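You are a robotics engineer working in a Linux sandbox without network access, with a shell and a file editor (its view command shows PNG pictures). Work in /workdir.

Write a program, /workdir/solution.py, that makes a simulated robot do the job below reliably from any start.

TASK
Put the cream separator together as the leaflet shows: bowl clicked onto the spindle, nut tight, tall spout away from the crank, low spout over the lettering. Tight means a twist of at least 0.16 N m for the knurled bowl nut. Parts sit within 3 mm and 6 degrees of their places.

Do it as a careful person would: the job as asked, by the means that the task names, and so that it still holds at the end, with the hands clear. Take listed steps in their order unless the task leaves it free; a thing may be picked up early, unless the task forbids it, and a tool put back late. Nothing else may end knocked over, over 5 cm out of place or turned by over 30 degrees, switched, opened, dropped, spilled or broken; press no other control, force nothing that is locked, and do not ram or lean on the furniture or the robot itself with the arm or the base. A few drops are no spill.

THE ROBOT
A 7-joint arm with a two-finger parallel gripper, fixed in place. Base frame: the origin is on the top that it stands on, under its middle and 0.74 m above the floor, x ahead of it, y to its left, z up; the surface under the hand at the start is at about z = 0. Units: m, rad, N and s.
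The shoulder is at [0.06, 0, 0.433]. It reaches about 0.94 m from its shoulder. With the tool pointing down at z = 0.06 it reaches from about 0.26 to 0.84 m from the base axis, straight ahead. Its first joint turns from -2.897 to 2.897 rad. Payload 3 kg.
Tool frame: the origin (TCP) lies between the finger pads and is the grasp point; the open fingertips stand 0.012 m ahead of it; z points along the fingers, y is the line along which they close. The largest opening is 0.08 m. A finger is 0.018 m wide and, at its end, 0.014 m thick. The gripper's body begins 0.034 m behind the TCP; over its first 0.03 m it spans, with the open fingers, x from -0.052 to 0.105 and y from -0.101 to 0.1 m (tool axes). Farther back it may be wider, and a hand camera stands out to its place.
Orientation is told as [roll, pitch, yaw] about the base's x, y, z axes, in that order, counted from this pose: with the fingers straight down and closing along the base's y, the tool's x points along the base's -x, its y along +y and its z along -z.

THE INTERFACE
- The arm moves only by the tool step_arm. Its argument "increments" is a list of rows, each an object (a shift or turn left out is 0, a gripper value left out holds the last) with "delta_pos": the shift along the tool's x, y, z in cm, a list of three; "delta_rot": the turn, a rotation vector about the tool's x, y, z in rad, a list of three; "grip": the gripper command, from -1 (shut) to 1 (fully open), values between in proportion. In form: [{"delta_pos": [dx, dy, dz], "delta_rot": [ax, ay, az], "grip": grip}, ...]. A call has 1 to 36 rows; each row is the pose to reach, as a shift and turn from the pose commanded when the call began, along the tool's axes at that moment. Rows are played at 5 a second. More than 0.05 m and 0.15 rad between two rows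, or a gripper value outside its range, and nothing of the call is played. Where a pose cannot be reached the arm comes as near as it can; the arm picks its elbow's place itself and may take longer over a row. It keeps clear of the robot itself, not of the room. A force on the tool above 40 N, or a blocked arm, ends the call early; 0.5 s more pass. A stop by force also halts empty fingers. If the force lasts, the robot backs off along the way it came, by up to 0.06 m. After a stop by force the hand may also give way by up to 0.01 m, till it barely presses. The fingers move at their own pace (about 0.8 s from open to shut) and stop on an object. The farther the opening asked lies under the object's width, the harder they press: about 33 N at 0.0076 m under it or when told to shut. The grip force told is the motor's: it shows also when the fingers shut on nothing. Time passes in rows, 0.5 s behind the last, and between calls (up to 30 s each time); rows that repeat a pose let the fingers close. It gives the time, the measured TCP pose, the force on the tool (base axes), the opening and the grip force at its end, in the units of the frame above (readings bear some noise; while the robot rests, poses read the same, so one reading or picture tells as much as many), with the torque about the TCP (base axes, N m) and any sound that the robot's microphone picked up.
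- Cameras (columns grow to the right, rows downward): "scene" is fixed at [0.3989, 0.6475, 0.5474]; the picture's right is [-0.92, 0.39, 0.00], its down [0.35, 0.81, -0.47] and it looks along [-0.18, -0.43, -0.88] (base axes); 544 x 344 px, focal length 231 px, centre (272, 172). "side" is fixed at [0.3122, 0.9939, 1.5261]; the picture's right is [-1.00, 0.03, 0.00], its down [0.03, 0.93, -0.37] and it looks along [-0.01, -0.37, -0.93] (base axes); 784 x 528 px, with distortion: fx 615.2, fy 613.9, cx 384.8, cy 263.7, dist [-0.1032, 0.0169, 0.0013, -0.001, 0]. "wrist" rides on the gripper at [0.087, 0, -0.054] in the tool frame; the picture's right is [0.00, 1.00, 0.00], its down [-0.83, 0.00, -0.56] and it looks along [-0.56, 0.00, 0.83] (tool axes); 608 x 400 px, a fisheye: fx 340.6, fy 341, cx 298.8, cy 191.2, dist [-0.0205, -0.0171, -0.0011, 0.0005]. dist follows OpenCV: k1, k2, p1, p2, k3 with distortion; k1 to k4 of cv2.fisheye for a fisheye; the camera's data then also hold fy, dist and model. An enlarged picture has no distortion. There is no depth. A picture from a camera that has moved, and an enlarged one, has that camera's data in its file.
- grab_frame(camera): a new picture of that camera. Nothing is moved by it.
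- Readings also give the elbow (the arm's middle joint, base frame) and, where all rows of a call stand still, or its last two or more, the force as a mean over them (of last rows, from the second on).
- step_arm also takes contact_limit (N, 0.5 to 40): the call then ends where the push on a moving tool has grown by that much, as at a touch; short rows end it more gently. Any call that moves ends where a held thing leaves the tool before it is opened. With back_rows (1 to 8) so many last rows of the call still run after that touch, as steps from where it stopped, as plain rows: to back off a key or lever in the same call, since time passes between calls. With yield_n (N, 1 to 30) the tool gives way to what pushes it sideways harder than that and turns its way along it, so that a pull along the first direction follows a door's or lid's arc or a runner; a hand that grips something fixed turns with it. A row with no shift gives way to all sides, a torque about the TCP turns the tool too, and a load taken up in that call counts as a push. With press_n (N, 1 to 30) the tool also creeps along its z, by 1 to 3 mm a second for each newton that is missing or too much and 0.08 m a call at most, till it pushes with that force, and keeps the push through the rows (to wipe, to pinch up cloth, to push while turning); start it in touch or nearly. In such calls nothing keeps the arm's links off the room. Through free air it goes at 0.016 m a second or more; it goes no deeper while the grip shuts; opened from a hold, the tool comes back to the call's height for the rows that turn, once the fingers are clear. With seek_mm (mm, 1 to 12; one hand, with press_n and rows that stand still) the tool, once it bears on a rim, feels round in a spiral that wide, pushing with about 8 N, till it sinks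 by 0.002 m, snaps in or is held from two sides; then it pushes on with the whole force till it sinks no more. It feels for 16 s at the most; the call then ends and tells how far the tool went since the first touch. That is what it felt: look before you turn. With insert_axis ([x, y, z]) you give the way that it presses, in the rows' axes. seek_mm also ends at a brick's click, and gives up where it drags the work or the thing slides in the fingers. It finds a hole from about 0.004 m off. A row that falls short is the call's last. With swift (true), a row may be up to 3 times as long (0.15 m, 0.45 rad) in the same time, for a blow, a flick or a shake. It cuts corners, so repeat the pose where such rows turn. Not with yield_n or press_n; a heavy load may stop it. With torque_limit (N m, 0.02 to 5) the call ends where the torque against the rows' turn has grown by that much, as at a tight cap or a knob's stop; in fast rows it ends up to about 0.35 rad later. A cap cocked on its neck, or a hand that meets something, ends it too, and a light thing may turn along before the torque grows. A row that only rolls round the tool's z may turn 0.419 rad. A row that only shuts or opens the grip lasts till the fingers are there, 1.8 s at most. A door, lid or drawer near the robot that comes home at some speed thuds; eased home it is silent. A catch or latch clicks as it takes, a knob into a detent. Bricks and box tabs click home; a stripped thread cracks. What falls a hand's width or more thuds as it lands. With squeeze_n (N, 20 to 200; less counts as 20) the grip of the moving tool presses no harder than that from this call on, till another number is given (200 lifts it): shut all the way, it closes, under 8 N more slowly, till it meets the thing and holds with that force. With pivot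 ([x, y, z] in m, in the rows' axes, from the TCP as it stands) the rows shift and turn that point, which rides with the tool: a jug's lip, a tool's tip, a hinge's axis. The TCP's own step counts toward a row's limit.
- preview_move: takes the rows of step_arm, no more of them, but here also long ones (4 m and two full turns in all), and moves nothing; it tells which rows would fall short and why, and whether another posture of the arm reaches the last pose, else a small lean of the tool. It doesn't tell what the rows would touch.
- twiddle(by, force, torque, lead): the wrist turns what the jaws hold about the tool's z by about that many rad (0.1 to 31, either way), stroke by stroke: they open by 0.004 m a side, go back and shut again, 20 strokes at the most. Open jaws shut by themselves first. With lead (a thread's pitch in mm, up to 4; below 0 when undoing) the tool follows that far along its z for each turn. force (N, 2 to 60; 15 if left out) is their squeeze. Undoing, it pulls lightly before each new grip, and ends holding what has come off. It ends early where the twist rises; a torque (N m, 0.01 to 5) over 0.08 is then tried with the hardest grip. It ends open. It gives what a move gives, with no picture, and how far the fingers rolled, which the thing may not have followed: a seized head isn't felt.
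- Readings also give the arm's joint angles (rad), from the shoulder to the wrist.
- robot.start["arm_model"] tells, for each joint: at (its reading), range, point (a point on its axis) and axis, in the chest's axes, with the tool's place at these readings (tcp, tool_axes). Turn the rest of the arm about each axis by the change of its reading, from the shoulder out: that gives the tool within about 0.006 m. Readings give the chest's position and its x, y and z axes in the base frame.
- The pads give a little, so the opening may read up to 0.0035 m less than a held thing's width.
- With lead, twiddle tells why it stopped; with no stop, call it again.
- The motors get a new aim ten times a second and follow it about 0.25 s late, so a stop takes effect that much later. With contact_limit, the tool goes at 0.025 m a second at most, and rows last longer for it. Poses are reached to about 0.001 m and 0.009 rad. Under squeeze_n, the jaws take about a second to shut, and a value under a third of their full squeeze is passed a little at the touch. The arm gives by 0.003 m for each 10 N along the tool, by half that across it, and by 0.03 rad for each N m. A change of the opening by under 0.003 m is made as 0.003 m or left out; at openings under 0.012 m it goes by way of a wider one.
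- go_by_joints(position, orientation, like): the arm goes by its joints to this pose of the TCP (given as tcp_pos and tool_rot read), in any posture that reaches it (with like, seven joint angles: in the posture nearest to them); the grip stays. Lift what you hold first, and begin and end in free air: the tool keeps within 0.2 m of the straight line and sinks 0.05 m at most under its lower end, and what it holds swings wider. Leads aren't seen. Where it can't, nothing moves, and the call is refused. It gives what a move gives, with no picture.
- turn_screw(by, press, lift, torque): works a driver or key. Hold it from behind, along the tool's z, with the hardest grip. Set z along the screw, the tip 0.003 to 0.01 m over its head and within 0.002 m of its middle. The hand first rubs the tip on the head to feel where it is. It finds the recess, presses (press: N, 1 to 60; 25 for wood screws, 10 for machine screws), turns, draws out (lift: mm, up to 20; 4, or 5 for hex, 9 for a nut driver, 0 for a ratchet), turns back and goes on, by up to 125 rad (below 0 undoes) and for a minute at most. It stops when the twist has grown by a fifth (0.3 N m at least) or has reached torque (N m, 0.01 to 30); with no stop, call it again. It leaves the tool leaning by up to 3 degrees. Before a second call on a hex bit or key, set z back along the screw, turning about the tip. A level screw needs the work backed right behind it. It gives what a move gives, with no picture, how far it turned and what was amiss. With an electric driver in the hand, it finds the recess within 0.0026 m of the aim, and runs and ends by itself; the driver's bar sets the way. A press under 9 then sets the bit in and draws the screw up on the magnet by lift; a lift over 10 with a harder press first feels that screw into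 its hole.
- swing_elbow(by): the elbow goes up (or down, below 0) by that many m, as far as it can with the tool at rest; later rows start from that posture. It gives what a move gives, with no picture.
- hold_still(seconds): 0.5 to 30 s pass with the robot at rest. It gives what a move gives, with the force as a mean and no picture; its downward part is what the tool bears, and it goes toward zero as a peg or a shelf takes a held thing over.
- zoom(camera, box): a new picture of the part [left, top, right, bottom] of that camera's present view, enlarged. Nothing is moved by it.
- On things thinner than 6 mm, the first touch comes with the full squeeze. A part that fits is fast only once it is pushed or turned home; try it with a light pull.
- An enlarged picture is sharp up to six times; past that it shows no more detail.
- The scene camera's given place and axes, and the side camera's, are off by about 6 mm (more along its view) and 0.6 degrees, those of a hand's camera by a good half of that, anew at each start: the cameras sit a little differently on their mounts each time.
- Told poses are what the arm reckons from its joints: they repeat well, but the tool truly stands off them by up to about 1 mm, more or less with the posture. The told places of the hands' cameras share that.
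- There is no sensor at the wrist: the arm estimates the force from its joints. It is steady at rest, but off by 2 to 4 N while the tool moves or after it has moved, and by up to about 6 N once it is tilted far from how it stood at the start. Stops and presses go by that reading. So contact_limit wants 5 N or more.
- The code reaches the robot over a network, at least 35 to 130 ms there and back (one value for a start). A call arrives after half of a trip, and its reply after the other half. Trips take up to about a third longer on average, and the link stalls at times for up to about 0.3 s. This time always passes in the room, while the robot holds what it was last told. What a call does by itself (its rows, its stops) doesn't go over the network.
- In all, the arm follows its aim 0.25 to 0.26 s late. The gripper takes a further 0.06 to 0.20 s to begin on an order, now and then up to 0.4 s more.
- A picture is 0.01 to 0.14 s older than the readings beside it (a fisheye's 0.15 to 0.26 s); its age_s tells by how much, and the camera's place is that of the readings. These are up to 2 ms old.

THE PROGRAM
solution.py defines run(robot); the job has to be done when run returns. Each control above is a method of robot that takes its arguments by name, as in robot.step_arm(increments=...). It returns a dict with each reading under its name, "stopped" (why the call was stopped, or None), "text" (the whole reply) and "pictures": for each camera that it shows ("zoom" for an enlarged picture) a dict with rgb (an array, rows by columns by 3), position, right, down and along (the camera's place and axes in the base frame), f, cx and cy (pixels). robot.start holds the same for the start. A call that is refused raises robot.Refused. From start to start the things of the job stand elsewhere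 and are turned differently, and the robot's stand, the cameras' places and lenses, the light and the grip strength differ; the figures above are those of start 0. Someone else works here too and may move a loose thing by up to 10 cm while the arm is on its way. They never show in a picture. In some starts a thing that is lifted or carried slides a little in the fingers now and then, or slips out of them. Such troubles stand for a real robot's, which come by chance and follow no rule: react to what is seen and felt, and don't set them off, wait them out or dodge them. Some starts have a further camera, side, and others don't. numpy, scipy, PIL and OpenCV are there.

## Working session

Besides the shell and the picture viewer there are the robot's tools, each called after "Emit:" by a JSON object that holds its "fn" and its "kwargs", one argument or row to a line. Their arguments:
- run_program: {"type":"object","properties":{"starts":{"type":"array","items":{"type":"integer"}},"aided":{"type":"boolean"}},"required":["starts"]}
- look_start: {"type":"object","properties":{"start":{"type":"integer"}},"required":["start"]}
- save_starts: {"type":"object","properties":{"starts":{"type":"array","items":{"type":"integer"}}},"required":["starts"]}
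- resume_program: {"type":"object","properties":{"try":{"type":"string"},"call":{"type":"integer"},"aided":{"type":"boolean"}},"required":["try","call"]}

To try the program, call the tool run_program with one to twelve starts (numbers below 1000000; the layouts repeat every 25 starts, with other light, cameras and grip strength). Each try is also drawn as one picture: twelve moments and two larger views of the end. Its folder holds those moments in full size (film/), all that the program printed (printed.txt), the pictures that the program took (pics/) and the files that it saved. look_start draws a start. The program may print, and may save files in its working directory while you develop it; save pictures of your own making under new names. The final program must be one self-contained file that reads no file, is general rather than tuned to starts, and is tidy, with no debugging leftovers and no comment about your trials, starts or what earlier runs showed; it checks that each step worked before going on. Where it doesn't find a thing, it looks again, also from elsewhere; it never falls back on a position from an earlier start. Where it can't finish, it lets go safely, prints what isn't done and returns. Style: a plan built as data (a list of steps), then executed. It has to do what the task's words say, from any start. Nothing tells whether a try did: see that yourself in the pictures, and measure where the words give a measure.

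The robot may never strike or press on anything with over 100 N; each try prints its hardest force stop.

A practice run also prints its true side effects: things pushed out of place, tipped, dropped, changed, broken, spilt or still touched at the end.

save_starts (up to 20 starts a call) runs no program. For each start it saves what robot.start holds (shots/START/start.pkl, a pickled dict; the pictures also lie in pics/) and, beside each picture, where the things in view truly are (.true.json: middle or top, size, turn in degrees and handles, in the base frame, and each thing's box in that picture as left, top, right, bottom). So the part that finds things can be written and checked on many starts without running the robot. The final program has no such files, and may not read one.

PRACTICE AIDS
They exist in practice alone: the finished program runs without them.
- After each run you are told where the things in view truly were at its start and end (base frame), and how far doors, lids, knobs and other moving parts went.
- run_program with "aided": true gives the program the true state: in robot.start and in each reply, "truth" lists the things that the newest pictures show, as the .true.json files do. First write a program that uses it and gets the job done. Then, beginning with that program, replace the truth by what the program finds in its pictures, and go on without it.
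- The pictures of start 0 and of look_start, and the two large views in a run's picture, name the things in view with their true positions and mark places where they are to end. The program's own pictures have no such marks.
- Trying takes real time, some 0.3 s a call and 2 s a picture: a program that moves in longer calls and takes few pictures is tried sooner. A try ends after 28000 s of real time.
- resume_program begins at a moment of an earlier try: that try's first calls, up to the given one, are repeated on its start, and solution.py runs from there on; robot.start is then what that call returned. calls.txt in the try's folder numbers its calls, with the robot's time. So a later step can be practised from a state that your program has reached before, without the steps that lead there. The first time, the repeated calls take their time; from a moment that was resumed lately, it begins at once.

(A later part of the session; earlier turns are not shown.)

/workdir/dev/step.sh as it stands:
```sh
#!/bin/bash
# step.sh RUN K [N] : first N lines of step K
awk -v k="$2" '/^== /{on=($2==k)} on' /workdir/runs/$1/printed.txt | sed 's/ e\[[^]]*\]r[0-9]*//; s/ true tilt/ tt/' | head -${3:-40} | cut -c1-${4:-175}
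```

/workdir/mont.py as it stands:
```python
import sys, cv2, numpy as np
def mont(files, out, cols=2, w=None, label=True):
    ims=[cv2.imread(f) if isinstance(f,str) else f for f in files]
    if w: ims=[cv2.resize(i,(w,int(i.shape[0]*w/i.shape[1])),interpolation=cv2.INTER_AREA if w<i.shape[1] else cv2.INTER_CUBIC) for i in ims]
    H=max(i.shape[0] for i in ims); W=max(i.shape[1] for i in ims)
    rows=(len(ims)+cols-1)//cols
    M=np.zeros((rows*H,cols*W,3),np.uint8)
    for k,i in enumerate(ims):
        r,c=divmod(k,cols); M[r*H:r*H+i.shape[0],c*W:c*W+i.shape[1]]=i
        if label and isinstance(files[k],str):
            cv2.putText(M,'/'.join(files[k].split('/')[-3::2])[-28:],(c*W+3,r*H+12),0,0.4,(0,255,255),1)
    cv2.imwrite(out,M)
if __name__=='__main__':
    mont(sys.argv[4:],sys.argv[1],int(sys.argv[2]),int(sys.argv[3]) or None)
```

```bash
cd /workdir; grep -i "^  seat\|housing" runs/033_start75/printed.txt | cut -c1-150; dev/step.sh 033_start75 10 60 150 | tail -14; ls runs/033_start75 | grep -v "^o"; cat dev/hooks.py | head -90
```

```text
  find_housing (108.7s): [0.254 0.363 0.011] 2.351 corr [-2.6 2.0 -2.0] [-4.1 9.9 8.9]
  seat BOWL [-0.0 2.2 95.5] tilt 0.3 yaw 4 s0.58 off [-0.0 2.2 -1.0]
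  seat DISTRIBUTOR [2.2 1.7 100.3] tilt 0.2 yaw 60 s0.81 off [2.2 1.0 -2.0]
  seat DISC [1.8 1.8 111.6] tilt 0.1 yaw -118 s0.74 off [1.3 0.9 -0.4]
  seat DISC [1.8 1.7 121.8] tilt 0.1 yaw -59 s0.81 off [1.0 0.5 -0.2]
  seat DISC [1.0 1.3 132.0] tilt 0.1 yaw 1 s0.77 off [-0.0 0.0 -0.0]
  seat DISC [1.8 2.0 141.7] tilt 0.0 yaw 94 s0.86 off [0.8 0.8 -0.3]
  seat DISC [1.0 1.6 151.6] tilt 0.2 yaw -60 s0.84 off [-0.1 0.2 -0.4]
  seat DISC [1.3 1.8 161.6] tilt 0.1 yaw -91 s0.83 off [0.2 0.5 -0.4]
  seat TOP_DISC [1.1 1.9 171.1] tilt 0.1 yaw 27 s0.83 off [0.0 0.5 -0.9]
  seat HOOD [1.8 4.0 101.4] tilt 0.6 yaw -0 s0.65 off [0.7 2.5 -0.9]
  seat NUT [1.3 1.8 209.8] tilt 0.4 yaw 76 s0.77 off [0.2 0.1 -0.4]
  seat TALL_SPOUT [-0.1 0.3 116.9] tilt 0.9 yaw 180 s0.75 off [0.1 -0.3 -1.4]
  seat LOW_SPOUT [-3.4 -0.6 197.9] tilt 0.3 yaw -90 s0.79 off [0.3 -1.7 -0.3]
  seat CHAMBER [-1.4 -0.3 231.4] tilt 0.2 yaw -88 s0.80 off [2.2 0.1 -0.8]
  seat FLOAT [-2.3 -1.4 240.8] tilt 0.2 yaw -6 s0.82 off [-1.0 -1.1 -1.4]
  seat TANK [-0.8 -0.2 262.7] tilt 0.3 yaw 151 s0.82 off [0.4 0.1 0.2]
  seat STOPPER [-1.8 0.8 272.3] tilt 0.7 yaw 24 s0.68 off [-1.1 1.0 -1.4]
    #291 go_b0  t568.9 p[127.8 58.8 206.1] j0.02,-0.02 F[-0.3 -1.4 -1.7] g30.8/41 
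    #292 go_b0  t569.8 p[127.6 58.8 230.8] j0.02,-0.01 F[-0.5 0.2 -1.6] g30.8/41 
    #293 go_b0  t571.4 p[61.2 22.0 248.0] j-0.07,-0.02 F[-0.7 0.6 -1.0] g30.8/41 
    #294 go_b0  t572.8 p[0.9 1.3 262.6] j0.09,0.03 F[-0.9 0.0 -0.9] g30.8/40 
  in_hand@295: NUT [0.9 2.0 245.7] tilt 0.6 yaw 31 s0.77 moved [-0.1 -0.5 -0.4]
    #296 step2  t574.5 p[1.3 1.3 246.1] j0.09,0.01 F[-0.2 0.1 -0.7] g30.8/40 
    #297 step3 {'yield_n': 3, 'contact_limit': 10} t575.7 p[2.0 1.3 237.8] j0.10,0.00 F[-2.3 1.1 -0.6] g30.8/40 
    #298 twid0 {'by': 25, 'force': 20, 'torque': 0.25, 'lead': 2} t639.4 p[3.0 2.3 232.1] j0.50,0.01 F[0.5 0.5 -0.7] g47.6/0 fingers rolled: 16.755 st
    #299 twid0 {'by': 25, 'force': 20, 'torque': 0.25, 'lead': 2} t703.5 p[2.1 2.0 227.2] j0.55,-0.02 F[-0.2 0.2 0.1] g47.6/0 fingers rolled: 15.708 s
    #300 twid0 {'by': 25, 'force': 20, 'torque': 0.25, 'lead': 2} t761.1 p[2.6 2.1 224.7] j0.54,-0.01 F[-0.6 -0.1 0.0] g47.9/0 fingers rolled: 7.383 s
    #301 step1  t762.0 p[2.6 2.1 224.7] j0.54,-0.01 F[-0.6 -0.3 0.0] g36.7/0 
    #302 step4  t763.4 p[2.3 2.7 279.8] j0.53,0.13 F[0.1 -0.6 -1.8] g36.7/0 
    #303 step1  t764.6 p[2.3 2.0 279.7] j0.53,0.13 F[0.4 -0.6 -0.4] g70.0/0 
  seat NUT [1.3 1.8 209.8] tilt 0.4 yaw 76 s0.77 off [0.2 0.1 -0.4]
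calls.txt
film
film.png
pics
printed.txt
solution.py
states.pkl
views.pkl


# ======== development hooks (never part of the final file)
import pickle, time, os, traceback
np.set_printoptions(precision=3, suppress=True, linewidth=200)
NAME = {v: k for k, v in list(globals().items()) if isinstance(v, Shape)}
CLOSE_STOPPER = CLOSE_UP[STOPPER]; NAME[CLOSE_STOPPER] = 'CLOSE_STOPPER'
TRUE = {'copper distributor':DISTRIBUTOR,'skimming disc':DISC,'brass top disc':TOP_DISC,'bowl hood':HOOD,'tall milk spout':TALL_SPOUT,'low cream spout':LOW_SPOUT,'float chamber':CHAMBER,'copper float':FLOAT,'milk tank':TANK,'tank stopper':STOPPER,'bowl bottom':BOWL}
LOG = dict(calls=0, views=[], truth=None, t0=time.time(), job=None)
def safe(f):
    def g(*a, **k):
        try: return f(*a, **k)
        except Exception as e: return f'<log error {e!r}>'
    return g
def f1(v): return '[' + ' '.join(f'{x:.1f}' for x in v) + ']'
@safe
def desc(t):
    if t is None: return 'None'
    F = LOG['job'].scene.mat.pose if LOG['job'].scene else Pose()
    s = f"{NAME.get(t.shape)} {f1(F.inverse(t.pose.p)*1000)} tilt {math.degrees(t.pose.tilt):.1f} yaw {math.degrees(wrap(t.pose.yaw-F.yaw)):.0f} s{t.score:.2f}"
    c = t.pose(t.shape.middle + [0.029 if t.shape in (TALL_SPOUT, LOW_SPOUT) else 0, 0, 0])
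    xs = [x for x in LOG['truth'] or [] if TRUE.get(x['name']) is t.shape]
    if xs:
        x = min(xs, key=lambda x: norm(c - x['centre'])); s += f" err {f1((c - x['centre'])*1000)} true tilt {x['tilt']}"
    return s
class Proxy:
    def __init__(s, robot): s.r = robot; s.start = robot.start; s.Refused = robot.Refused
    def __getattr__(s, name):
        def call(**kw):
            LOG['calls'] += 1
            r = getattr(s.r, name)(**kw)
            if r.get('truth') is not None: LOG['truth'] = r['truth']
            if name not in ('zoom', 'grab_frame', 'preview_move', 'hold_still'):
                now = tool_pose(r); cmd = LOG.get('cmd')
                if name == 'step_arm' and cmd and not r['stopped']:
                    row = kw['increments'][-1]; cmd = cmd @ Pose(np.array(row.get('delta_pos', [0,0,0]))/100, turn(row.get('delta_rot', [0,0,0])))
                elif name == 'go_by_joints': cmd = tool_pose(dict(tcp_pos=kw['position'], tool_rot=kw['orientation']))
                else: cmd = now
                LOG['cmd'] = cmd; E = f"e{f1((now.p-cmd.p)*1000)}r{norm(turn_of(now.R@cmd.R.T))*1000:.0f}"
                F = LOG['job'].scene.mat.pose if LOG['job'] and LOG['job'].scene else Pose()
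                opt = {k: v for k, v in kw.items() if k not in ('increments', 'position', 'orientation', 'like')}
                extra = [l for l in r['text'].split('\n') if l.split(':')[0] not in ('mean force','mean moment','clock','tcp_pos','tool_rot','force','moment','finger_gap','finger_force','joint angles','elbow','chest position','chest axes','stops so far',"joints allow a turn about the tool's z of")]
                if not LOG.get('quiet'): print(f"    #{LOG['calls']} {name[:4]}{len(kw.get('increments', ''))} {opt or ''} t{r['clock']} p{f1(F.inverse(r['tcp_pos'])*1000)} {E} j{'%.2f,%.2f'%(r['joint angles'][2],r['joint angles'][4])} F{f1(r['force'])} g{r['finger_gap']*1000:.1f}/{r['finger_force']:.0f} {' '.join(extra).replace('the force on the tool changed by as much as was asked','touch').split('; the commanded pose')[0]}")
            return r
        return call
_vi = View.__init__
def _init(self, picture, corr, grip):
    _vi(self, picture, corr, grip); LOG['last'] = self; self.rgb = picture['rgb']; self.call = LOG['calls']
    small = {k: v for k, v in picture.items() if k != 'rgb'}
    LOG['views'].append(dict(call=LOG['calls'], pic=small, corr=(corr.p, corr.R), tool=(grip.pose.p, grip.pose.R), gap=LOG['job'].arm.gap, truth=LOG['truth'])); self.rec = LOG['views'][-1]
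View.__init__ = _init
@safe
def draw(v, t, others=()):
    im = (255*(v.rgb[..., ::-1]/255.)**0.8).astype(np.uint8).copy(); P, T = v.outline(t, others)
    if len(P):
        for u, s in zip(v.pixels(P), v.agreement(P, v.normals(P, T), 0.35*MM)): cv2.circle(im, (int(u[0]*8), int(u[1]*8)), 9, (0,255,0) if s > 0.5 else (255,0,255), -1, cv2.LINE_AA, 3)
    cv2.putText(im, f"{v.call} {NAME.get(t.shape)} {t.score:.2f}", (4, 20), 0, 0.7, (0,255,255), 2)
    cv2.imwrite(f"o{v.call:03d}_{NAME.get(t.shape)}.jpg", im)
pk = lambda t: t and (NAME.get(t.shape), t.pose.p, t.pose.R, t.score)
up = lambda t: t and Thing(globals()[t[0]], Pose(t[1], t[2]), t[3])
_fit = fit
def fit(thing, views, doubt, others=()):
    t = _fit(thing, views, doubt, others); who = traceback.extract_stack(limit=2)[0].name
    if who not in ('search', 'take_stock', '<genexpr>', 'calibrate', '<lambda>', 'matched', 'best_spin', 'rummage'):
        print(f"  {who}@{views[-1].call}: {desc(t)} moved {f1((t.middle-thing.middle)*1000)}"); draw(views[-1], t, others)
        views[-1].rec.setdefault('fits', []).append(dict(who=who, prior=pk(thing), result=pk(t), doubt=doubt, others=[pk(o) for o in others]))
    return t
def traced(cls, name, show):
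    old = getattr(cls, name)
    def new(self, *a, **k):
        t0 = time.time(); r = old(self, *a, **k); print(f"  {name} ({time.time()-t0:.1f}s): {safe(show)(self, r, *a)}"); return r
    setattr(cls, name, new)
traced(Job, 'find_housing', lambda j, r: f"{j.scene.mat.pose.p} {j.scene.mat.pose.yaw:.3f} corr {f1(j.arm.correction.p*1000)} {f1(turn_of(j.arm.correction.R)*1000)}")
traced(Job, 'survey', lambda j, r, *a: '\n     ' + '\n     '.join(desc(t) for t in j.scene.leaflets + j.scene.loose))
traced(Job, 'look_round', lambda j, r, *a: ' | '.join(desc(t) for t in j.scene.loose if norm((t.middle-a[0].middle)[:2]) < 0.16))
traced(Scene, 'rummage', lambda j, r, *a: [desc(t) for t in r])
@safe
def hdesc(part, h): return f"{NAME[h.shape]} grip {GRIPS[h.shape].index(h.grip)} z{h.pose.p[2]*1000:.0f} open {h.opening*1000:.0f} lean {math.degrees(angle_between(h.pose.axis, -UP)):.0f} tool tilt {math.degrees(angle_between((part.pose@h.pose).axis, -UP)):.0f}" if h else 'None'
traced(Planner, 'any_grasp', lambda p, r, part, *a: hdesc(part, r))
traced(Planner, 'shove', lambda p, r, part: r and f"from {f1(p.scene.mat.pose.inverse(r[0].p)*1000)} to {f1(p.scene.mat.pose.inverse(r[1].p)*1000)}")
_si = Planner.shut_in_by
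def _shut(p, c):
    r = _si(p, c)
    if r: print('  shut in:', [desc(t) for t in r])
    return r
Planner.shut_in_by = _shut
traced(Job, 'park', lambda j, r, *a: desc(j.scene.loose[-1]))
_bs = best_spin
def best_spin(thing, views, *a):
    t = _bs(thing, views, *a); others = a[0] if a else ()
```

```bash
cd /workdir; d=runs/033_start75; ls $d | grep "SPOUT\|TANK\|FLOAT" | tr '\n' ' '; python3 mont.py tmp/m.png 3 520 $d/o326_TALL_SPOUT.jpg $d/o334_TALL_SPOUT.jpg $d/o336_TALL_SPOUT.jpg $d/o365_LOW_SPOUT.jpg $d/o374_LOW_SPOUT.jpg $d/o544_FLOAT.jpg
```

```text
o038_LOW_SPOUT.jpg o040_TALL_SPOUT.jpg o061_LOW_SPOUT.jpg o308_TALL_SPOUT.jpg o313_TALL_SPOUT.jpg o314_TALL_SPOUT.jpg o317_TALL_SPOUT.jpg o318_TALL_SPOUT.jpg o322_TALL_SPOUT.jpg o323_TALL_SPOUT.jpg o326_TALL_SPOUT.jpg o327_TALL_SPOUT.jpg o334_TALL_SPOUT.jpg o336_TALL_SPOUT.jpg o339_LOW_SPOUT.jpg o345_LOW_SPOUT.jpg o348_LOW_SPOUT.jpg o353_LOW_SPOUT.jpg o354_LOW_SPOUT.jpg o357_LOW_SPOUT.jpg o358_LOW_SPOUT.jpg o361_LOW_SPOUT.jpg o362_LOW_SPOUT.jpg o365_LOW_SPOUT.jpg o366_LOW_SPOUT.jpg o374_LOW_SPOUT.jpg o531_FLOAT.jpg o536_FLOAT.jpg o538_FLOAT.jpg o544_FLOAT.jpg o547_TANK.jpg o552_TANK.jpg o554_TANK.jpg o557_TANK.jpg o560_TANK.jpg o566_TANK.jpg 
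```

View /workdir/tmp/m.png

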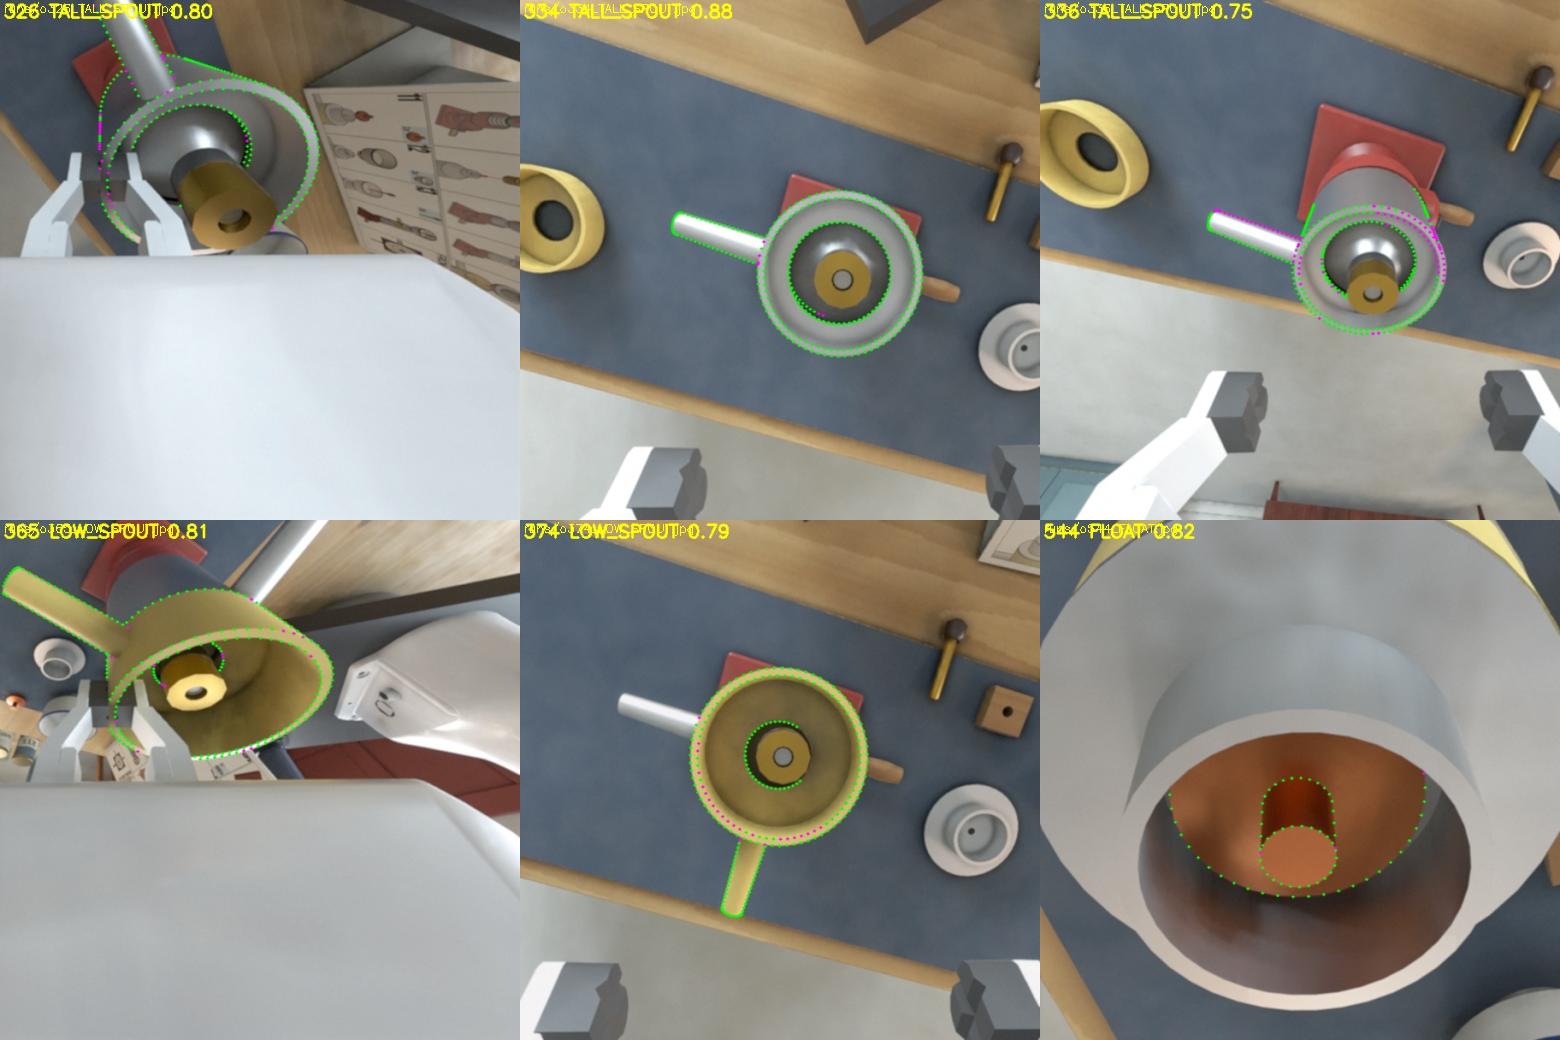

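```bash
cd /workdir; for r in runs/03[123]_start*; do echo -n "$(basename $r) "; grep "^  seat \(BOWL\|DISTR\|DISC\|TOP\|HOOD\|NUT\)" $r/printed.txt | awk '{gsub(/\[/,"",$3); x+=$3;y+=$4;z+=$NF; n++; xx+=$3*$3; yy+=$4*$4} END{if(n)printf "n%d mean(%.1f,%.1f) sd %.1f dz %.1f ", n, x/n,y/n, sqrt(xx/n-(x/n)^2+yy/n-(y/n)^2), z/n}'; grep -m1 find_housing $r/printed.txt | cut -d: -f2; done | cut -c1-150
```

```text
031_start20 n11 mean(0.1,0.3) sd 0.4 dz -0.1  [0.287 0.328 0.01 ] 2.357 corr [2.1 -1.0 -0.6] [-7.0 0.9 6.4]
031_start21 n11 mean(-0.0,0.2) sd 0.5 dz 0.3  [0.322 0.294 0.01 ] 2.355 corr [-0.0 1.2 -0.4] [2.1 6.0 5.7]
031_start22 n9 mean(0.1,-0.3) sd 0.3 dz 0.3  [0.385 0.18  0.009] 1.571 corr [-3.1 2.7 2.8] [-2.3 -3.2 -3.7]
031_start23 n11 mean(-0.1,0.0) sd 0.4 dz 0.1  [0.286 0.329 0.01 ] 2.356 corr [-2.9 -1.9 -10.0] [-2.2 -3.2 -2.3]
031_start24 n11 mean(0.1,-0.2) sd 0.4 dz 0.1  [0.435 0.029 0.01 ] 1.573 corr [-0.4 2.1 0.4] [6.0 3.9 3.8]
031_start51 n11 mean(-0.0,0.2) sd 0.4 dz 0.1  [0.216 0.258 0.01 ] 2.358 corr [-2.2 0.8 -1.1] [0.8 -0.3 -0.9]
031_start56 n11 mean(0.3,-0.1) sd 0.4 dz 0.2  [0.385 0.179 0.01 ] 1.569 corr [-0.6 -0.3 -7.6] [-4.8 -0.1 -3.3]
031_start58 n11 mean(0.4,0.0) sd 0.4 dz 0.8  [0.18  0.292 0.009] 2.360 corr [-2.6 6.8 1.7] [0.1 -3.0 -2.2]
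031_start64 n9 mean(0.1,0.5) sd 0.3 dz 0.1  [0.287 0.328 0.01 ] 2.356 corr [1.5 -3.4 5.4] [-4.0 5.3 -1.6]
031_start65 n11 mean(-0.5,0.1) sd 0.4 dz 0.2  [0.435 0.23  0.01 ] 1.568 corr [1.9 1.0 -1.9] [-9.8 -4.0 -4.4]
031_start68 n11 mean(0.1,0.2) sd 0.4 dz 0.2  [0.287 0.258 0.01 ] 2.355 corr [1.8 4.0 5.3] [-0.9 1.3 -2.6]
031_start69 n1 mean(-0.2,0.0) sd 0.0 dz 0.1  [0.181 0.294 0.01 ] 2.356 corr [0.4 -2.5 0.4] [-6.3 1.2 3.2]
032_start45 n11 mean(-0.4,0.1) sd 0.4 dz 0.6  [0.286 0.329 0.01 ] 2.355 corr [-1.1 0.2 2.8] [1.1 -4.9 4.6]
032_start46 n11 mean(0.2,0.3) sd 0.5 dz 0.5  [0.323 0.294 0.01 ] 2.355 corr [0.8 1.5 6.4] [-2.5 -2.1 -2.1]
032_start47 n11 mean(0.2,0.7) sd 0.5 dz 0.4  [0.386 0.18  0.01 ] 1.567 corr [1.4 -0.2 1.1] [5.4 -3.8 4.2]
032_start50 n11 mean(0.3,-0.1) sd 0.3 dz -0.1  [0.251 0.364 0.01 ] 2.357 corr [-1.3 1.3 0.9] [-4.8 -7.3 -3.7]
032_start52 n11 mean(-0.2,0.3) sd 0.4 dz 0.6  [0.286 0.33  0.01 ] 2.356 corr [0.5 2.4 3.8] [-0.4 5.3 -2.9]
032_start53 n11 mean(0.2,-0.2) sd 0.5 dz 0.3  [0.435 0.13  0.01 ] 1.570 corr [-0.0 -0.2 -2.5] [2.7 2.4 -6.2]
032_start59 n11 mean(-0.1,0.0) sd 0.5 dz 0.0  [0.385 0.18  0.01 ] 1.569 corr [-1.0 -2.1 4.2] [-1.9 0.3 1.0]
032_start61 n11 mean(-0.0,-0.1) sd 0.5 dz 0.1  [0.216 0.399 0.01 ] 2.356 corr [2.6 0.2 -3.3] [-2.4 0.6 5.0]
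032_start63 n11 mean(-0.1,-0.1) sd 0.3 dz 0.3  [0.215 0.399 0.01 ] 2.357 corr [-3.6 1.1 -5.8] [1.5 -4.0 -2.6]
032_start67 n11 mean(0.1,0.2) sd 0.4 dz 0.3  [0.436 0.13  0.01 ] 1.571 corr [-3.2 3.5 3.1] [5.8 5.6 6.5]
032_start89 n11 mean(-0.1,0.2) sd 0.4 dz 0.2  [0.287 0.329 0.01 ] 2.356 corr [2.7 2.4 3.9] [-0.2 -1.0 4.1]
032_start94 n11 mean(0.1,0.4) sd 0.4 dz 0.2  [0.18  0.293 0.01 ] 2.356 corr [-1.2 1.7 0.5] [4.3 -1.3 0.5]
033_start114 n11 mean(0.2,-0.1) sd 0.4 dz 0.4  [0.286 0.328 0.01 ] 2.356 corr [-2.7 -0.7 5.9] [-0.0 -3.8 -0.5]
033_start119 n11 mean(-0.1,-0.4) sd 0.4 dz -0.1  [0.18  0.292 0.01 ] 2.357 corr [-2.3 1.2 0.8] [-0.4 4.5 -5.5]
033_start70 n10 mean(-0.2,0.2) sd 0.3 dz 0.2  [0.287 0.329 0.01 ] 2.356 corr [-0.5 -1.2 -3.3] [-3.2 3.0 -5.9]
033_start71 n11 mean(0.1,-0.0) sd 0.6 dz 0.0  [0.322 0.293 0.01 ] 2.357 corr [1.4 0.3 -2.6] [-2.8 5.5 4.1]
033_start72 n11 mean(0.0,-0.2) sd 0.5 dz -0.0  [0.384 0.18  0.01 ] 1.573 corr [-5.1 2.4 1.5] [-0.0 3.2 1.4]
033_start75 n11 mean(1.4,2.0) sd 0.9 dz -0.6  [0.254 0.363 0.011] 2.351 corr [-2.6 2.0 -2.0] [-4.1 9.9 8.9]
033_start76 n11 mean(-0.3,0.1) sd 0.6 dz 0.2  [0.215 0.259 0.01 ] 2.357 corr [-1.5 -2.0 2.9] [-2.3 4.9 -1.9]
033_start81 n11 mean(0.4,-0.2) sd 0.6 dz -0.1  [0.385 0.18  0.01 ] 1.573 corr [4.7 0.4 -5.0] [-3.1 0.7 8.9]
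033_start82 n11 mean(-0.2,0.5) sd 0.4 dz 0.5  [0.287 0.33  0.01 ] 2.354 corr [0.9 2.1 -4.7] [-2.4 -2.9 1.3]
033_start83 n11 mean(-0.3,0.3) sd 0.4 dz 0.7  [0.18  0.294 0.01 ] 2.357 corr [-0.1 -1.5 -0.4] [0.1 0.7 -1.6]
033_start87 n11 mean(-0.3,-0.2) sd 0.4 dz -0.2  [0.215 0.328 0.01 ] 2.355 corr [1.2 1.5 -4.6] [-6.4 -2.1 2.8]
033_start90 n11 mean(-0.2,0.2) sd 0.3 dz 0.7  [0.435 0.231 0.009] 1.571 corr [0.2 -0.9 -4.0] [1.2 1.9 -0.7]
```

```bash
cd /workdir; dev/step.sh 033_start71 16 300 170 | grep -v "^    #" | head -50 | cut -c1-200; dev/step.sh 033_start71 16 40 170 | grep "^    #" | head -24; dev/step.sh 033_start90 16 400 200 | tail -n +90 | grep -v "^    #" | head -30; grep "#506" runs/033_start90/printed.txt | cut -c150-600
```

```text
== 16 stopper after call 552 real 6855s
  any_grasp (44.0s): STOPPER grip 3 z70 open 29 lean 90 tool tilt 12
  inspect@566: STOPPER [107.8 94.4 11.2] tilt 97.1 yaw 177 s0.70 moved [0.5 -0.6 -2.1]
  in_hand@571: CLOSE_STOPPER [107.5 94.4 51.1] tilt 97.4 yaw -150 s0.69 moved [0.0 0.4 1.1]
stopper: it slipped out of the fingers
  rummage (22.7s): []
  look_round (84.6s): HOLDER [209.7 90.4 0.0] tilt 0.0 yaw -90 s0.83
  survey (101.4s): 
     LEAFLET [496.3 182.0 -16.3] tilt 0.4 yaw 14 s0.57
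     HOLDER [209.7 90.4 0.0] tilt 0.0 yaw -90 s0.83
stopper: it is not to be seen on the table
  rummage (24.1s): []
  look_round (62.3s): 
stopper: it is not on its seat
  survey (124.4s): 
     LEAFLET [496.3 182.0 -16.3] tilt 0.4 yaw 14 s0.57
     HOLDER [209.7 90.4 0.0] tilt 0.0 yaw -90 s0.83
stopper: it is not to be seen on the table
  rummage (28.9s): []
  look_round (65.9s): 
stopper: it is not on its seat
  survey (119.0s): 
     LEAFLET [496.3 182.0 -16.3] tilt 0.4 yaw 14 s0.57
     HOLDER [209.7 90.4 0.0] tilt 0.0 yaw -90 s0.83
stopper: it is not to be seen on the table
  rummage (23.2s): []
  look_round (54.1s): 
stopper: it is not on its seat
  survey (109.3s): 
     LEAFLET [496.3 182.0 -16.3] tilt 0.4 yaw 14 s0.57
     HOLDER [209.7 90.4 0.0] tilt 0.0 yaw -90 s0.83
stopper: it is not to be seen on the table
  rummage (22.0s): []
  look_round (58.4s): 
stopper: it is not on its seat
  survey (132.5s): 
     LEAFLET [496.3 182.0 -16.3] tilt 0.4 yaw 14 s0.57
     HOLDER [209.7 90.4 0.0] tilt 0.0 yaw -90 s0.83
stopper: it is not to be seen on the table
  rummage (21.0s): []
  look_round (56.4s): 
stopper: it is not on its seat
  survey (99.4s): 
     LEAFLET [496.3 182.0 -16.3] tilt 0.4 yaw 14 s0.57
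     HOLDER [209.7 90.4 0.0] tilt 0.0 yaw -90 s0.83
stopper: it is not to be seen on the table
  rummage (21.7s): []
  look_round (51.7s): 
stopper: it is not on its seat
  survey (106.0s): 
    #553 step1  t1285.8 p[-51.9 -33.3 379.8] j0.29,0.19 F[-0.6 -0.4 0.9] g29.0/0 
    #554 go_b0  t1287.9 p[13.6 0.7 375.8] j0.20,0.06 F[0.7 -3.0 1.9] g29.0/0 
    #555 go_b0  t1289.5 p[69.1 41.7 368.7] j0.10,-0.07 F[0.1 -3.9 1.0] g29.0/0 
    #556 go_b0  t1291.1 p[116.9 88.9 357.1] j0.01,-0.21 F[1.4 0.0 1.1] g29.0/0 
    #557 go_b0  t1292.6 p[157.8 143.9 340.1] j-0.08,-0.35 F[-0.4 0.7 2.7] g29.0/0 
    #558 go_b0  t1293.8 p[158.2 143.8 278.0] j-0.07,-0.43 F[-0.7 0.7 3.1] g29.0/0 
    #559 go_b0  t1295.0 p[157.9 143.3 215.2] j-0.05,-0.65 F[-0.8 1.3 1.1] g29.0/0 
    #560 go_b0  t1296.1 p[151.4 152.7 182.2] j0.01,-0.94 F[-1.8 1.6 0.2] g29.0/0 
    #561 go_b0  t1297.2 p[151.9 153.0 157.4] j0.01,-1.23 F[-0.6 -0.5 1.4] g29.0/0 
    #562 go_b0  t1298.4 p[151.2 153.6 132.2] j-0.01,-1.50 F[-1.3 -1.6 1.3] g29.0/0 
    #563 go_b0  t1299.5 p[151.2 153.8 99.1] j-0.04,-1.77 F[-1.9 -0.2 1.4] g29.0/0 
    #564 go_b0  t1300.4 p[151.2 153.7 90.6] j-0.03,-1.83 F[-1.7 1.3 1.6] g29.0/0 
    #565 step3  t1301.6 p[150.9 154.0 64.7] j0.01,-1.96 F[-2.0 0.0 3.0] g29.0/0 
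    #567 step3  t1303.6 p[148.7 152.8 42.2] j0.05,-2.09 F[-1.5 -0.3 2.2] g29.0/0 
    #568 step1 {'contact_limit': 6} t1305.5 p[148.7 153.2 19.2] j0.09,-2.16 F[-2.9 -1.1 1.9] g29.0/0 stopped in row 1: touch
    #569 step1 {'squeeze_n': 20} t1307.2 p[148.6 153.4 19.3] j0.09,-2.16 F[-2.7 -0.7 1.3] g19.1/17 
    #570 step4  t1308.5 p[148.6 153.3 59.2] j0.01,-2.01 F[-0.6 -1.1 1.1] g19.1/17 
    #572 go_b0  t1328.2 p[150.0 153.8 79.1] j0.03,-1.88 F[-1.3 0.1 1.2] g2.0/0 stopped: the held thing left the tool
    #573 step1  t1329.1 p[149.4 153.8 109.2] j-0.02,-1.62 F[-0.5 1.1 2.5] g0.0/23 
    #574 step1  t1330.5 p[149.2 153.7 109.4] j-0.02,-1.62 F[-0.7 0.9 2.9] g79.5/0 
    #575 go_b0  t1332.2 p[149.9 153.8 128.2] j0.00,-1.40 F[-2.0 -1.1 0.5] g79.5/0 
    #576 go_b0  t1333.3 p[150.8 153.0 147.5] j0.06,-1.13 F[-1.5 -0.3 0.0] g79.5/0 
    #577 go_b0  t1334.5 p[148.3 150.4 171.8] j-0.15,-0.82 F[0.4 -0.5 0.1] g79.5/0 
    #578 go_b0  t1335.7 p[156.7 143.5 221.4] j-0.29,-0.54 F[-1.1 -0.4 1.6] g79.5/0 
  rummage (23.3s): ['STOPPER [-43.1 -28.2 295.9] tilt 99.0 yaw -171 s0.65']
  look_round (58.7s): STOPPER [-43.1 -28.2 295.9] tilt 99.0 yaw -171 s0.65
stopper: it is not on its seat
  any_grasp (29.6s): None
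  inspect@527: STOPPER [-43.0 -28.8 293.7] tilt 97.0 yaw -163 s0.73 moved [0.5 0.2 -0.8]
  any_grasp (37.8s): None
stopper: there was no room for the hand round it
  any_grasp (31.4s): None
  inspect@530: STOPPER [-42.7 -28.8 294.0] tilt 97.0 yaw 178 s0.75 moved [-0.0 0.3 0.4]
  any_grasp (28.4s): None
stopper: there was no room for the hand round it
  any_grasp (32.2s): None
  inspect@533: STOPPER [-42.7 -28.9 293.4] tilt 96.8 yaw -163 s0.75 moved [0.0 -0.0 -0.5]
  any_grasp (30.1s): None
stopper: there was no room for the hand round it
  any_grasp (28.7s): None
  inspect@536: STOPPER [-42.7 -28.5 293.8] tilt 97.1 yaw -133 s0.75 moved [-0.3 -0.0 0.3]
  any_grasp (31.1s): None
stopper: there was no room for the hand round it
  any_grasp (29.8s): None
  inspect@539: STOPPER [-43.0 -28.9 293.8] tilt 96.9 yaw -163 s0.75 moved [0.4 -0.3 0.1]
  any_grasp (27.3s): None
stopper: there was no room for the hand round it
  any_grasp (26.6s): None
  inspect@542: STOPPER [-42.9 -28.9 293.6] tilt 96.8 yaw -141 s0.77 moved [-0.0 0.1 -0.1]
  any_grasp (31.3s): None
stopper: there was no room for the hand round it
  any_grasp (30.5s): None
  inspect@545: STOPPER [-42.9 -28.5 293.4] tilt 96.8 yaw -163 s0.75 moved [-0.4 -0.0 -0.1]
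  any_grasp (39.5s): None
[0.0 0.0 0.0]r0 j0.10,-1.64 F[0.2 0.8 4.4] g20.7/39 the tool went since the first touch: [-0.0009, 0.0028, -0.0213] stopped in row 4: it sank and bears again, or is held from two sides
```

```bash
cd /workdir; for r in runs/0{27,28,29,30,31,32,33}_start*; do awk -v r=$(basename $r) '/^== /{step=$2" "$3} /seek_mm/{s=$0; sub(/.*\]} /,"",s); sub(/ e\[[^]]*\]r[0-9]* j[^ ]* F\[[^]]*\]/,"",s); sub(/the tool went since the first touch:/,"",s); print r, step, substr(s,1,140)}' $r/printed.txt; done | grep -v "^032.* \(dis\|top\|hood\)" | cut -c1-190 | tail -60
```

```text
027_start2 9 hood t437.2 p[1.8 -1.8 214.5] g29.4/40  [0.0002, 0.0003, -0.0076] stopped in row 4: it sank and bears again, or is held from two sides
027_start4 9 hood t428.8 p[2.8 0.4 215.2] g29.4/41  [-0.0009, 0.0002, -0.0077] stopped in row 4: it sank and bears again, or is held from two sides
027_start4 16 stopper t920.5 p[2.5 1.1 346.5] g20.8/41  [-0.0005, 0.0018, -0.0017]
027_start5 16 stopper t868.0 p[1.5 0.8 346.0] g20.8/36  [-0.0014, -0.003, -0.0158] stopped in row 4: it sank and bears again, or is held from two sides
028_start31 3 disc t243.9 p[3.3 -0.8 187.7] g24.8/32  [0.0, -0.0003, -0.0264] stopped in row 4: it sank and bears again, or is held from two sides
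028_start31 7 disc t377.0 p[4.0 0.2 193.3] g23.3/32  [0.0001, 0.0002, -0.0221] stopped in row 4: it sank and bears again, or is held from two sides
028_start31 8 top t416.3 p[2.5 0.0 203.4] g25.1/32  [0.0007, -0.0016, -0.0143] stopped in row 4: it sank and bears again, or is held from two sides
028_start33 3 disc t324.2 p[2.4 -1.5 187.3] g24.6/39  [0.0, -0.0003, -0.0277] stopped in row 4: it sank and bears again, or is held from two sides
028_start33 6 disc t445.4 p[3.1 -2.4 217.4] g23.2/38  [0.0001, 0.0, -0.0002] stopped in row 4: it sank and bears again, or is held from two sides
028_start33 8 top t527.8 p[3.8 -1.5 215.7] g23.6/38  [-0.0001, -0.0002, -0.0008] stopped in row 4: it sank and bears again, or is held from two sides
028_start33 9 hood t579.7 p[2.0 -1.5 215.2] g29.2/38  [0.0006, -0.0015, -0.0081] stopped in row 4: it sank and bears again, or is held from two sides
028_start34 9 hood t598.8 p[4.8 -0.8 176.0] g67.7/36  [0.0009, -0.0006, -0.0073] stopped in row 4: it sank and bears again, or is held from two sides
028_start38 9 hood t445.4 p[1.2 0.4 223.0] g31.4/38  [-0.0005, -0.0022, -0.0004]
029_start37 16 stopper t1020.1 p[5.4 -2.0 324.9] g8.8/42  [-0.0005, -0.0027, -0.0143] stopped in row 4: it sank and bears again, or is held from two sides
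029_start37 16 stopper t1110.5 p[-0.7 3.4 347.2] g20.8/42  [-0.0013, -0.0033, -0.0155] stopped in row 4: it sank and bears again, or is held from two sides
030_start25 2 disc t252.4 p[0.2 0.0 187.2] g24.8/45  [0.0, -0.0001, -0.0242] stopped in row 4: it sank and bears again, or is held from two sides
030_start25 9 hood t472.1 p[6.3 -0.3 220.8] g29.2/44  [-0.0025, -0.0004, -0.0002] stopped in row 4: it sank and bears again, or is held from two sides
030_start28 5 disc t391.3 p[2.8 -1.9 213.6] g23.0/39  [0.0002, -0.0003, -0.002] stopped in row 4: it sank and bears again, or is held from two sides
030_start28 7 disc t469.9 p[1.0 -0.3 192.6] g23.0/39  [-0.0006, 0.0002, -0.0012] stopped in row 4: it sank and bears again, or is held from two sides
030_start28 9 hood t542.0 p[2.2 -0.8 214.7] g31.4/39  [-0.0009, -0.0004, -0.0081] stopped in row 4: it sank and bears again, or is held from two sides
030_start28 16 stopper t994.7 p[0.5 1.4 347.4] g20.8/39  [-0.0021, -0.001, -0.0154] stopped in row 4: it sank and bears again, or is held from two sides
030_start36 9 hood t434.6 p[2.9 1.6 221.5] g29.4/40  [-0.0009, 0.0002, -0.0004]
030_start40 9 hood t485.4 p[2.6 1.2 222.9] g29.4/33  [-0.0032, -0.0007, 0.001] stopped in row 4: it sank and bears again, or is held from two sides
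030_start41 1 distributor t343.0 p[1.8 0.5 217.1] g23.6/44  [0.0, -0.001, -0.0052] stopped in row 4: it sank and bears again, or is held from two sides
030_start41 9 hood t629.5 p[2.4 -0.6 215.0] g31.2/44  [0.0, -0.0012, -0.0078] stopped in row 4: it sank and bears again, or is held from two sides
030_start42 5 disc t303.5 p[2.4 -2.1 187.4] g24.7/36  [-0.0001, -0.0001, -0.0252] stopped in row 4: it sank and bears again, or is held from two sides
030_start43 9 hood t514.4 p[4.7 -1.6 221.0] g29.4/43  [-0.0016, 0.002, -0.001] stopped in row 4: it sank and bears again, or is held from two sides
030_start62 9 hood t472.6 p[4.1 -2.7 176.5] g67.6/31  [0.0004, -0.0005, -0.0075] stopped in row 4: it sank and bears again, or is held from two sides
031_start20 9 hood t464.8 p[1.9 -0.7 213.3] g30.9/41  [-0.0007, -0.0016, -0.0097] stopped in row 4: it sank and bears again, or is held from two sides
031_start20 16 stopper t932.0 p[0.3 2.4 346.9] g20.7/41  [-0.0009, -0.0036, -0.0152] stopped in row 4: it sank and bears again, or is held from two sides
031_start21 1 distributor t504.1 p[0.7 -0.0 187.9] g23.5/42  [0.0001, -0.0011, -0.0356] stopped in row 4: it sank and bears again, or is held from two sides
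031_start21 3 disc t576.0 p[2.2 -2.1 214.6] g23.2/43  [0.0003, -0.0002, -0.0008] stopped in row 4: it sank and bears again, or is held from two sides
031_start21 5 disc t655.6 p[0.1 0.1 188.0] g24.6/42  [0.0002, -0.0006, -0.0285] stopped in row 4: it sank and bears again, or is held from two sides
031_start21 7 disc t746.0 p[0.9 -1.1 192.4] g24.6/42  [0.0003, -0.0009, -0.0247] stopped in row 4: it sank and bears again, or is held from two sides
031_start21 9 hood t864.0 p[4.9 0.1 177.2] g66.4/42  [0.0008, -0.0004, -0.0065] stopped in row 4: it sank and bears again, or is held from two sides
031_start23 9 hood t481.6 p[2.7 -2.9 214.4] g29.3/29  [-0.0003, -0.0007, -0.0075] stopped in row 4: it sank and bears again, or is held from two sides
031_start24 16 stopper t901.3 p[-0.3 0.5 345.8] g21.0/44  [-0.0027, -0.0014, -0.0013]
031_start51 9 hood t636.8 p[-6.2 -2.0 174.7] g66.9/35  [0.0006, -0.0001, -0.0075] stopped in row 4: it sank and bears again, or is held from two sides
031_start56 1 distributor t183.8 p[1.4 -1.0 188.5] g25.1/37  [-0.0002, -0.001, -0.0345] stopped in row 4: the force on the tool passed its limit at 40 N (the readings
031_start56 4 disc t318.2 p[3.7 -0.9 212.3] g23.1/37  [-0.0003, -0.0003, -0.0032] stopped in row 4: it sank and bears again, or is held from two sides
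031_start56 9 hood t565.4 p[5.1 0.9 177.0] g67.3/37  [-0.0009, -0.0005, -0.0075] stopped in row 4: it sank and bears again, or is held from two sides
031_start58 9 hood t528.4 p[1.0 -1.5 215.5] g31.4/39  [-0.0007, -0.0013, -0.0066] stopped in row 4: it sank and bears again, or is held from two sides
033_start119 9 hood t543.7 p[3.8 -3.4 183.8] g67.8/35  [0.0001, 0.0005, -0.0153] stopped in row 4: it sank and bears again, or is held from two sides
033_start71 9 hood t831.5 p[-1.5 -3.0 183.0] g66.7/28  [0.0, 0.0001, -0.0005]
033_start75 0 bowl t181.3 p[1.1 2.8 160.8] g15.4/41  [-0.0041, 0.001, -0.023] stopped in row 4: it sank and bears again, or is held from two sides
033_start75 9 hood t529.1 p[-3.9 5.0 177.1] g66.8/39  [-0.0014, -0.0008, -0.0078] stopped in row 4: it sank and bears again, or is held from two sides
033_start76 2 disc t283.0 p[1.9 -2.5 187.2] g23.5/30  [0.0003, -0.0008, -0.0308] stopped in row 4: it sank and bears again, or is held from two sides
033_start76 9 hood t666.9 p[-6.3 -3.1 174.0] g67.0/29  [0.0006, 0.0, -0.0073] stopped in row 4: it sank and bears again, or is held from two sides
033_start81 9 hood t636.1 p[-2.6 -2.1 176.1] g67.3/44  [-0.0013, 0.0013, -0.0079] stopped in row 4: it sank and bears again, or is held from two sides
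033_start83 9 hood t556.4 p[4.9 -2.0 184.4] g67.5/44  [-0.0005, -0.0003, 0.0] stopped in row 4: it sank and bears again, or is held from two sides
033_start87 9 hood t554.5 p[3.8 1.3 176.3] g67.6/36  [0.0, 0.0, -0.0071] stopped in row 4: it sank and bears again, or is held from two sides
033_start90 9 hood t475.7 p[1.8 -1.7 222.2] g29.2/39  [-0.0015, -0.0013, 0.0002]
033_start90 16 stopper t1197.9 p[5.3 7.5 343.3] g20.7/39  [-0.0009, 0.0028, -0.0213] stopped in row 4: it sank and bears again, or is held from two sides
```

```bash
cd /workdir; cat tmp/at.py; sed -n 90,200p dev/hooks.py; for r in runs/0{27,28,30,31,33}_start*; do echo -n "$(basename $r) "; awk '/^== /{on=($2==16)} on' $r/printed.txt | awk '/any_grasp/{printf "g%s ", $5} /^stopper:/{printf "[%s %s %s] ", $3,$4,$5} /yield_n/&&/touch/{printf "T "} /seek_mm/{printf "SEEK "} /  seat /{printf "seat "} /  park/{printf "park "} /shove/{printf "shove "}' | cut -c1-200; echo; done | grep -v '^$'
```

```text
__name__='x'
exec(open('/workdir/dev/sim.py').read())
from collections import Counter
def at_step(run,K):
    job,rob=make(run); st=runstates(run)[K]; sc=job.scene
    sc.stack=[up(t) for t in st['stack']]; sc.loose=[up(t) for t in st['loose']]
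    V=[v for v in pickle.load(open(f'/workdir/runs/{run}/views.pkl','rb')) if v['call']<=st['calls']][-1]
    rob.j=job.kinematics.solve(Pose(*V['tool'])); job.arm.reading=rob.read(); job.arm.aim=job.arm.pose
    return job,rob
def lastfit(run,name):
    for v in pickle.load(open(f'/workdir/runs/{run}/views.pkl','rb'))[::-1]:
        for f in v.get('fits',[]):
            if f['result'][0]==name and f['who']=='inspect': return up(f['result'])
def why(P,part):
    C=Counter(); sc=P.scene; K=P.kinematics; ok=[]
    for h in holds_on(part):
        if not downward(part.pose,h): continue
        tool=part.pose@h.first; w=way_in(part,h); g=Thing(hand(h.opening),tool); gi=GRIPS[part.shape].index(h.grip)
        if sc.height(g.sketch)<MM: r='ground'
        elif room_to_enter(g,w,[part],COLUMN[:6])<MM: r='self'
        elif h.grip.skew and not P.may_slide(part,tool@h.pose.inverse): r='slide'
        elif room_to_enter(g,w,sc.things(part),COLUMN)<=1.5*MM: r='hit '+'+'.join(sorted({SN[o.shape] for o in sc.things(part) if room_to_enter(g,w,[o],COLUMN)<=1.5*MM}))
        else:
            j=K.solve(tool)
            if j is None: r='ik'
            elif P.forearm_room(j,part)<0.02: r='forearm '+'+'.join(SN[o.shape] for o in sc.things(part,sc.pedestal) if room(K.forearm(j),[o],ample=0.05)<0.02)
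            elif P.strain(tool,part)==np.inf: r='ik above'
            else: r='ok'; ok.append(h)
        C[gi,r]+=1
    for k,v in sorted(C.items()): print('  ',k,v)
    return ok
SN={v:k for k,v in SH.items()}
    t = _bs(thing, views, *a); others = a[0] if a else ()
    if traceback.extract_stack(limit=2)[0].name != 'search': print(f"  spin@{views[-1].call}: {desc(t)} was {math.degrees(wrap(t.pose.yaw-thing.pose.yaw)):.0f} off"); draw(views[-1], t, others)
    return t
_af = Job.account_for
def _account(self, step, **k):
    n = len(self.scene.stack); seat = self.seat(step); _af(self, step, **k)
    if len(self.scene.stack) > n:
        t = self.scene.stack[-1]; print("  seat", desc(t), "off", f1(seat.inverse(t.pose.p) * 1000)); draw(LOG['last'], t, self.scene.stack[:-1])
Job.account_for = _account
def state(j):
    s = j.scene
    return dict(calls=LOG['calls'], corr=(j.arm.correction.p, j.arm.correction.R), fixtures=[pk(t) for t in [s.pedestal, s.mast] + s.leaflets], stack=[pk(t) for t in s.stack], loose=[pk(t) for t in s.loose], mat=pk(s.mat), start=LOG['start'])
STATES = {}
_ji = Job.__init__
def _jinit(self, robot): LOG['job'] = self; _ji(self, robot)
Job.__init__ = _jinit
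_fp = Job.fit_part
def _fit_part(self, step):
    k = PLAN.index(step); STATES[k] = state(self); LOG['fails'] = 0
    print(f"== {k} {step.name} after call {LOG['calls']} real {time.time()-LOG['t0']:.0f}s")
    if k == 0 and 'after_survey' in globals(): after_survey(self)
    if k >= STOP: raise SystemExit
    try: return _fp(self, step)
    except Trouble: raise
    except Exception: print('Error', traceback.format_exc()[-900:]); raise
Job.fit_part = _fit_part
_run = run
def run(robot):
    robot = Proxy(robot); LOG['truth'] = robot.start.get('truth')
    try:
        if RESUME:
            S = pickle.load(open(f'/workdir/runs/{RESUME[0]}/states.pkl', 'rb'))[RESUME[1]]; now = robot.start
            robot.start = LOG['start'] = S['start']; job = Job(robot); LOG['calls'] = S['calls']
            job.arm.reading = now; job.arm.aim = job.arm.pose; job.arm.correction = Pose(*S['corr'])
            job.scene = s = Scene(up(S['mat'])); job.planner = Planner(job.kinematics, s)
            s.leaflets, s.stack, s.loose = ([up(t) for t in S[k]] for k in ('fixtures', 'stack', 'loose'))
            s.leaflets = s.leaflets[-1:]
            if 'hack' in globals(): hack(job)
            for step in PLAN[RESUME[1]:]: job.fit_part(step)
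        else:
            LOG['start'] = {k: v for k, v in robot.start.items() if k != 'truth'}; _run(robot)
    except SystemExit: pass
    except Exception: print(traceback.format_exc()[-900:])
    finally:
        pickle.dump(STATES, open('states.pkl', 'wb')); pickle.dump(LOG['views'], open('views.pkl', 'wb'))
        print('-' * 1 + ' ' * 1500 + f"done real {time.time()-LOG['t0']:.0f}s")
027_start10 g0 park g0 [slipped out of] g0 T seat 
027_start11 g0 seat 
027_start12 g5 [is no clear] g5 [is no clear] g5 [is no clear] g5 [is no clear] g5 [is no clear] g5 [is no clear] g5 [is no clear] g5 [is no clear] g5 [is no clear] g5 [is no clear] g5 [is no clear] g5 [is no cle
027_start2 g0 park g0 T seat 
027_start4 g0 T T SEEK seat 
027_start5 g0 T T SEEK seat 
028_start31 g3 park g0 T seat 
028_start32 g2 park g5 seat 
028_start33 g5 park g0 T seat 
028_start34 g1 g2 park g0 T seat 
028_start37 g5 [slipped out of] [is not on] [is not to] [is not on] [is not to] [is not on] g0 [are not where] g [are not where] [is not to] [is not on] [is not to] [is not on] [is not to] [is not on] [is not to]
028_start38 g0 park g0 T seat 
030_start25 g0 [are not where] g g shove [was no room] g1 g1 park g0 seat 
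030_start26 
030_start28 g0 T T SEEK T seat 
030_start35 g0 park g0 [slipped out of] g0 seat 
030_start36 g0 g0 T seat 
030_start39 
030_start40 
030_start41 g0 park g0 T seat 
030_start42 g4 seat 
030_start43 g g shove [was no room] g g shove [was no room] g g shove [was no room] g g shove [was no room] g g shove [was no room] g g shove [was no room] g g shove [was no room] g g shove [was no room] g g shov
030_start44 g0 [are not where] g [are not where] g0 [are not where] g0 [are not where] g [are not where] g0 [is no clear] g0 T seat 
030_start62 g5 seat 
031_start20 g0 T T SEEK seat 
031_start21 g4 park g0 seat 
031_start22 
031_start23 g4 park g0 g0 T seat 
031_start24 g0 T T SEEK seat 
031_start51 g5 park g5 T seat 
031_start56 g4 park g0 g0 g0 T seat 
031_start58 g2 park g0 [slipped out of] g3 park g1 g0 [slipped out of] g0 park g0 g0 T seat 
031_start64 
031_start65 g3 park g0 seat 
031_start68 g2 g2 [fingers did not] g2 g2 park g0 g0 T seat 
031_start69 
033_start114 g5 T seat 
033_start119 g0 [is no clear] g0 T seat 
033_start70 
033_start71 g3 [slipped out of] [is not to] [is not on] [is not to] [is not on] [is not to] [is not on] [is not to] [is not on] [is not to] [is not on] [is not to] [is not on] [is not to] [is not on] [is not to] 
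033_start72 g5 T seat 
033_start75 g0 park g6 seat 
033_start76 g5 park g5 T seat 
033_start81 g4 park g0 seat 
033_start82 g3 park g6 seat 
033_start83 g2 g2 park g0 T seat 
033_start87 g4 park g0 seat 
033_start90 g6 [fingers did not] g2 g0 [slipped out of] g5 T T SEEK [is not on] g g [was no room] g g [was no room] g g [was no room] g g [was no room] g g [was no room] g g [was no room] g g [was no room] g g [w
```

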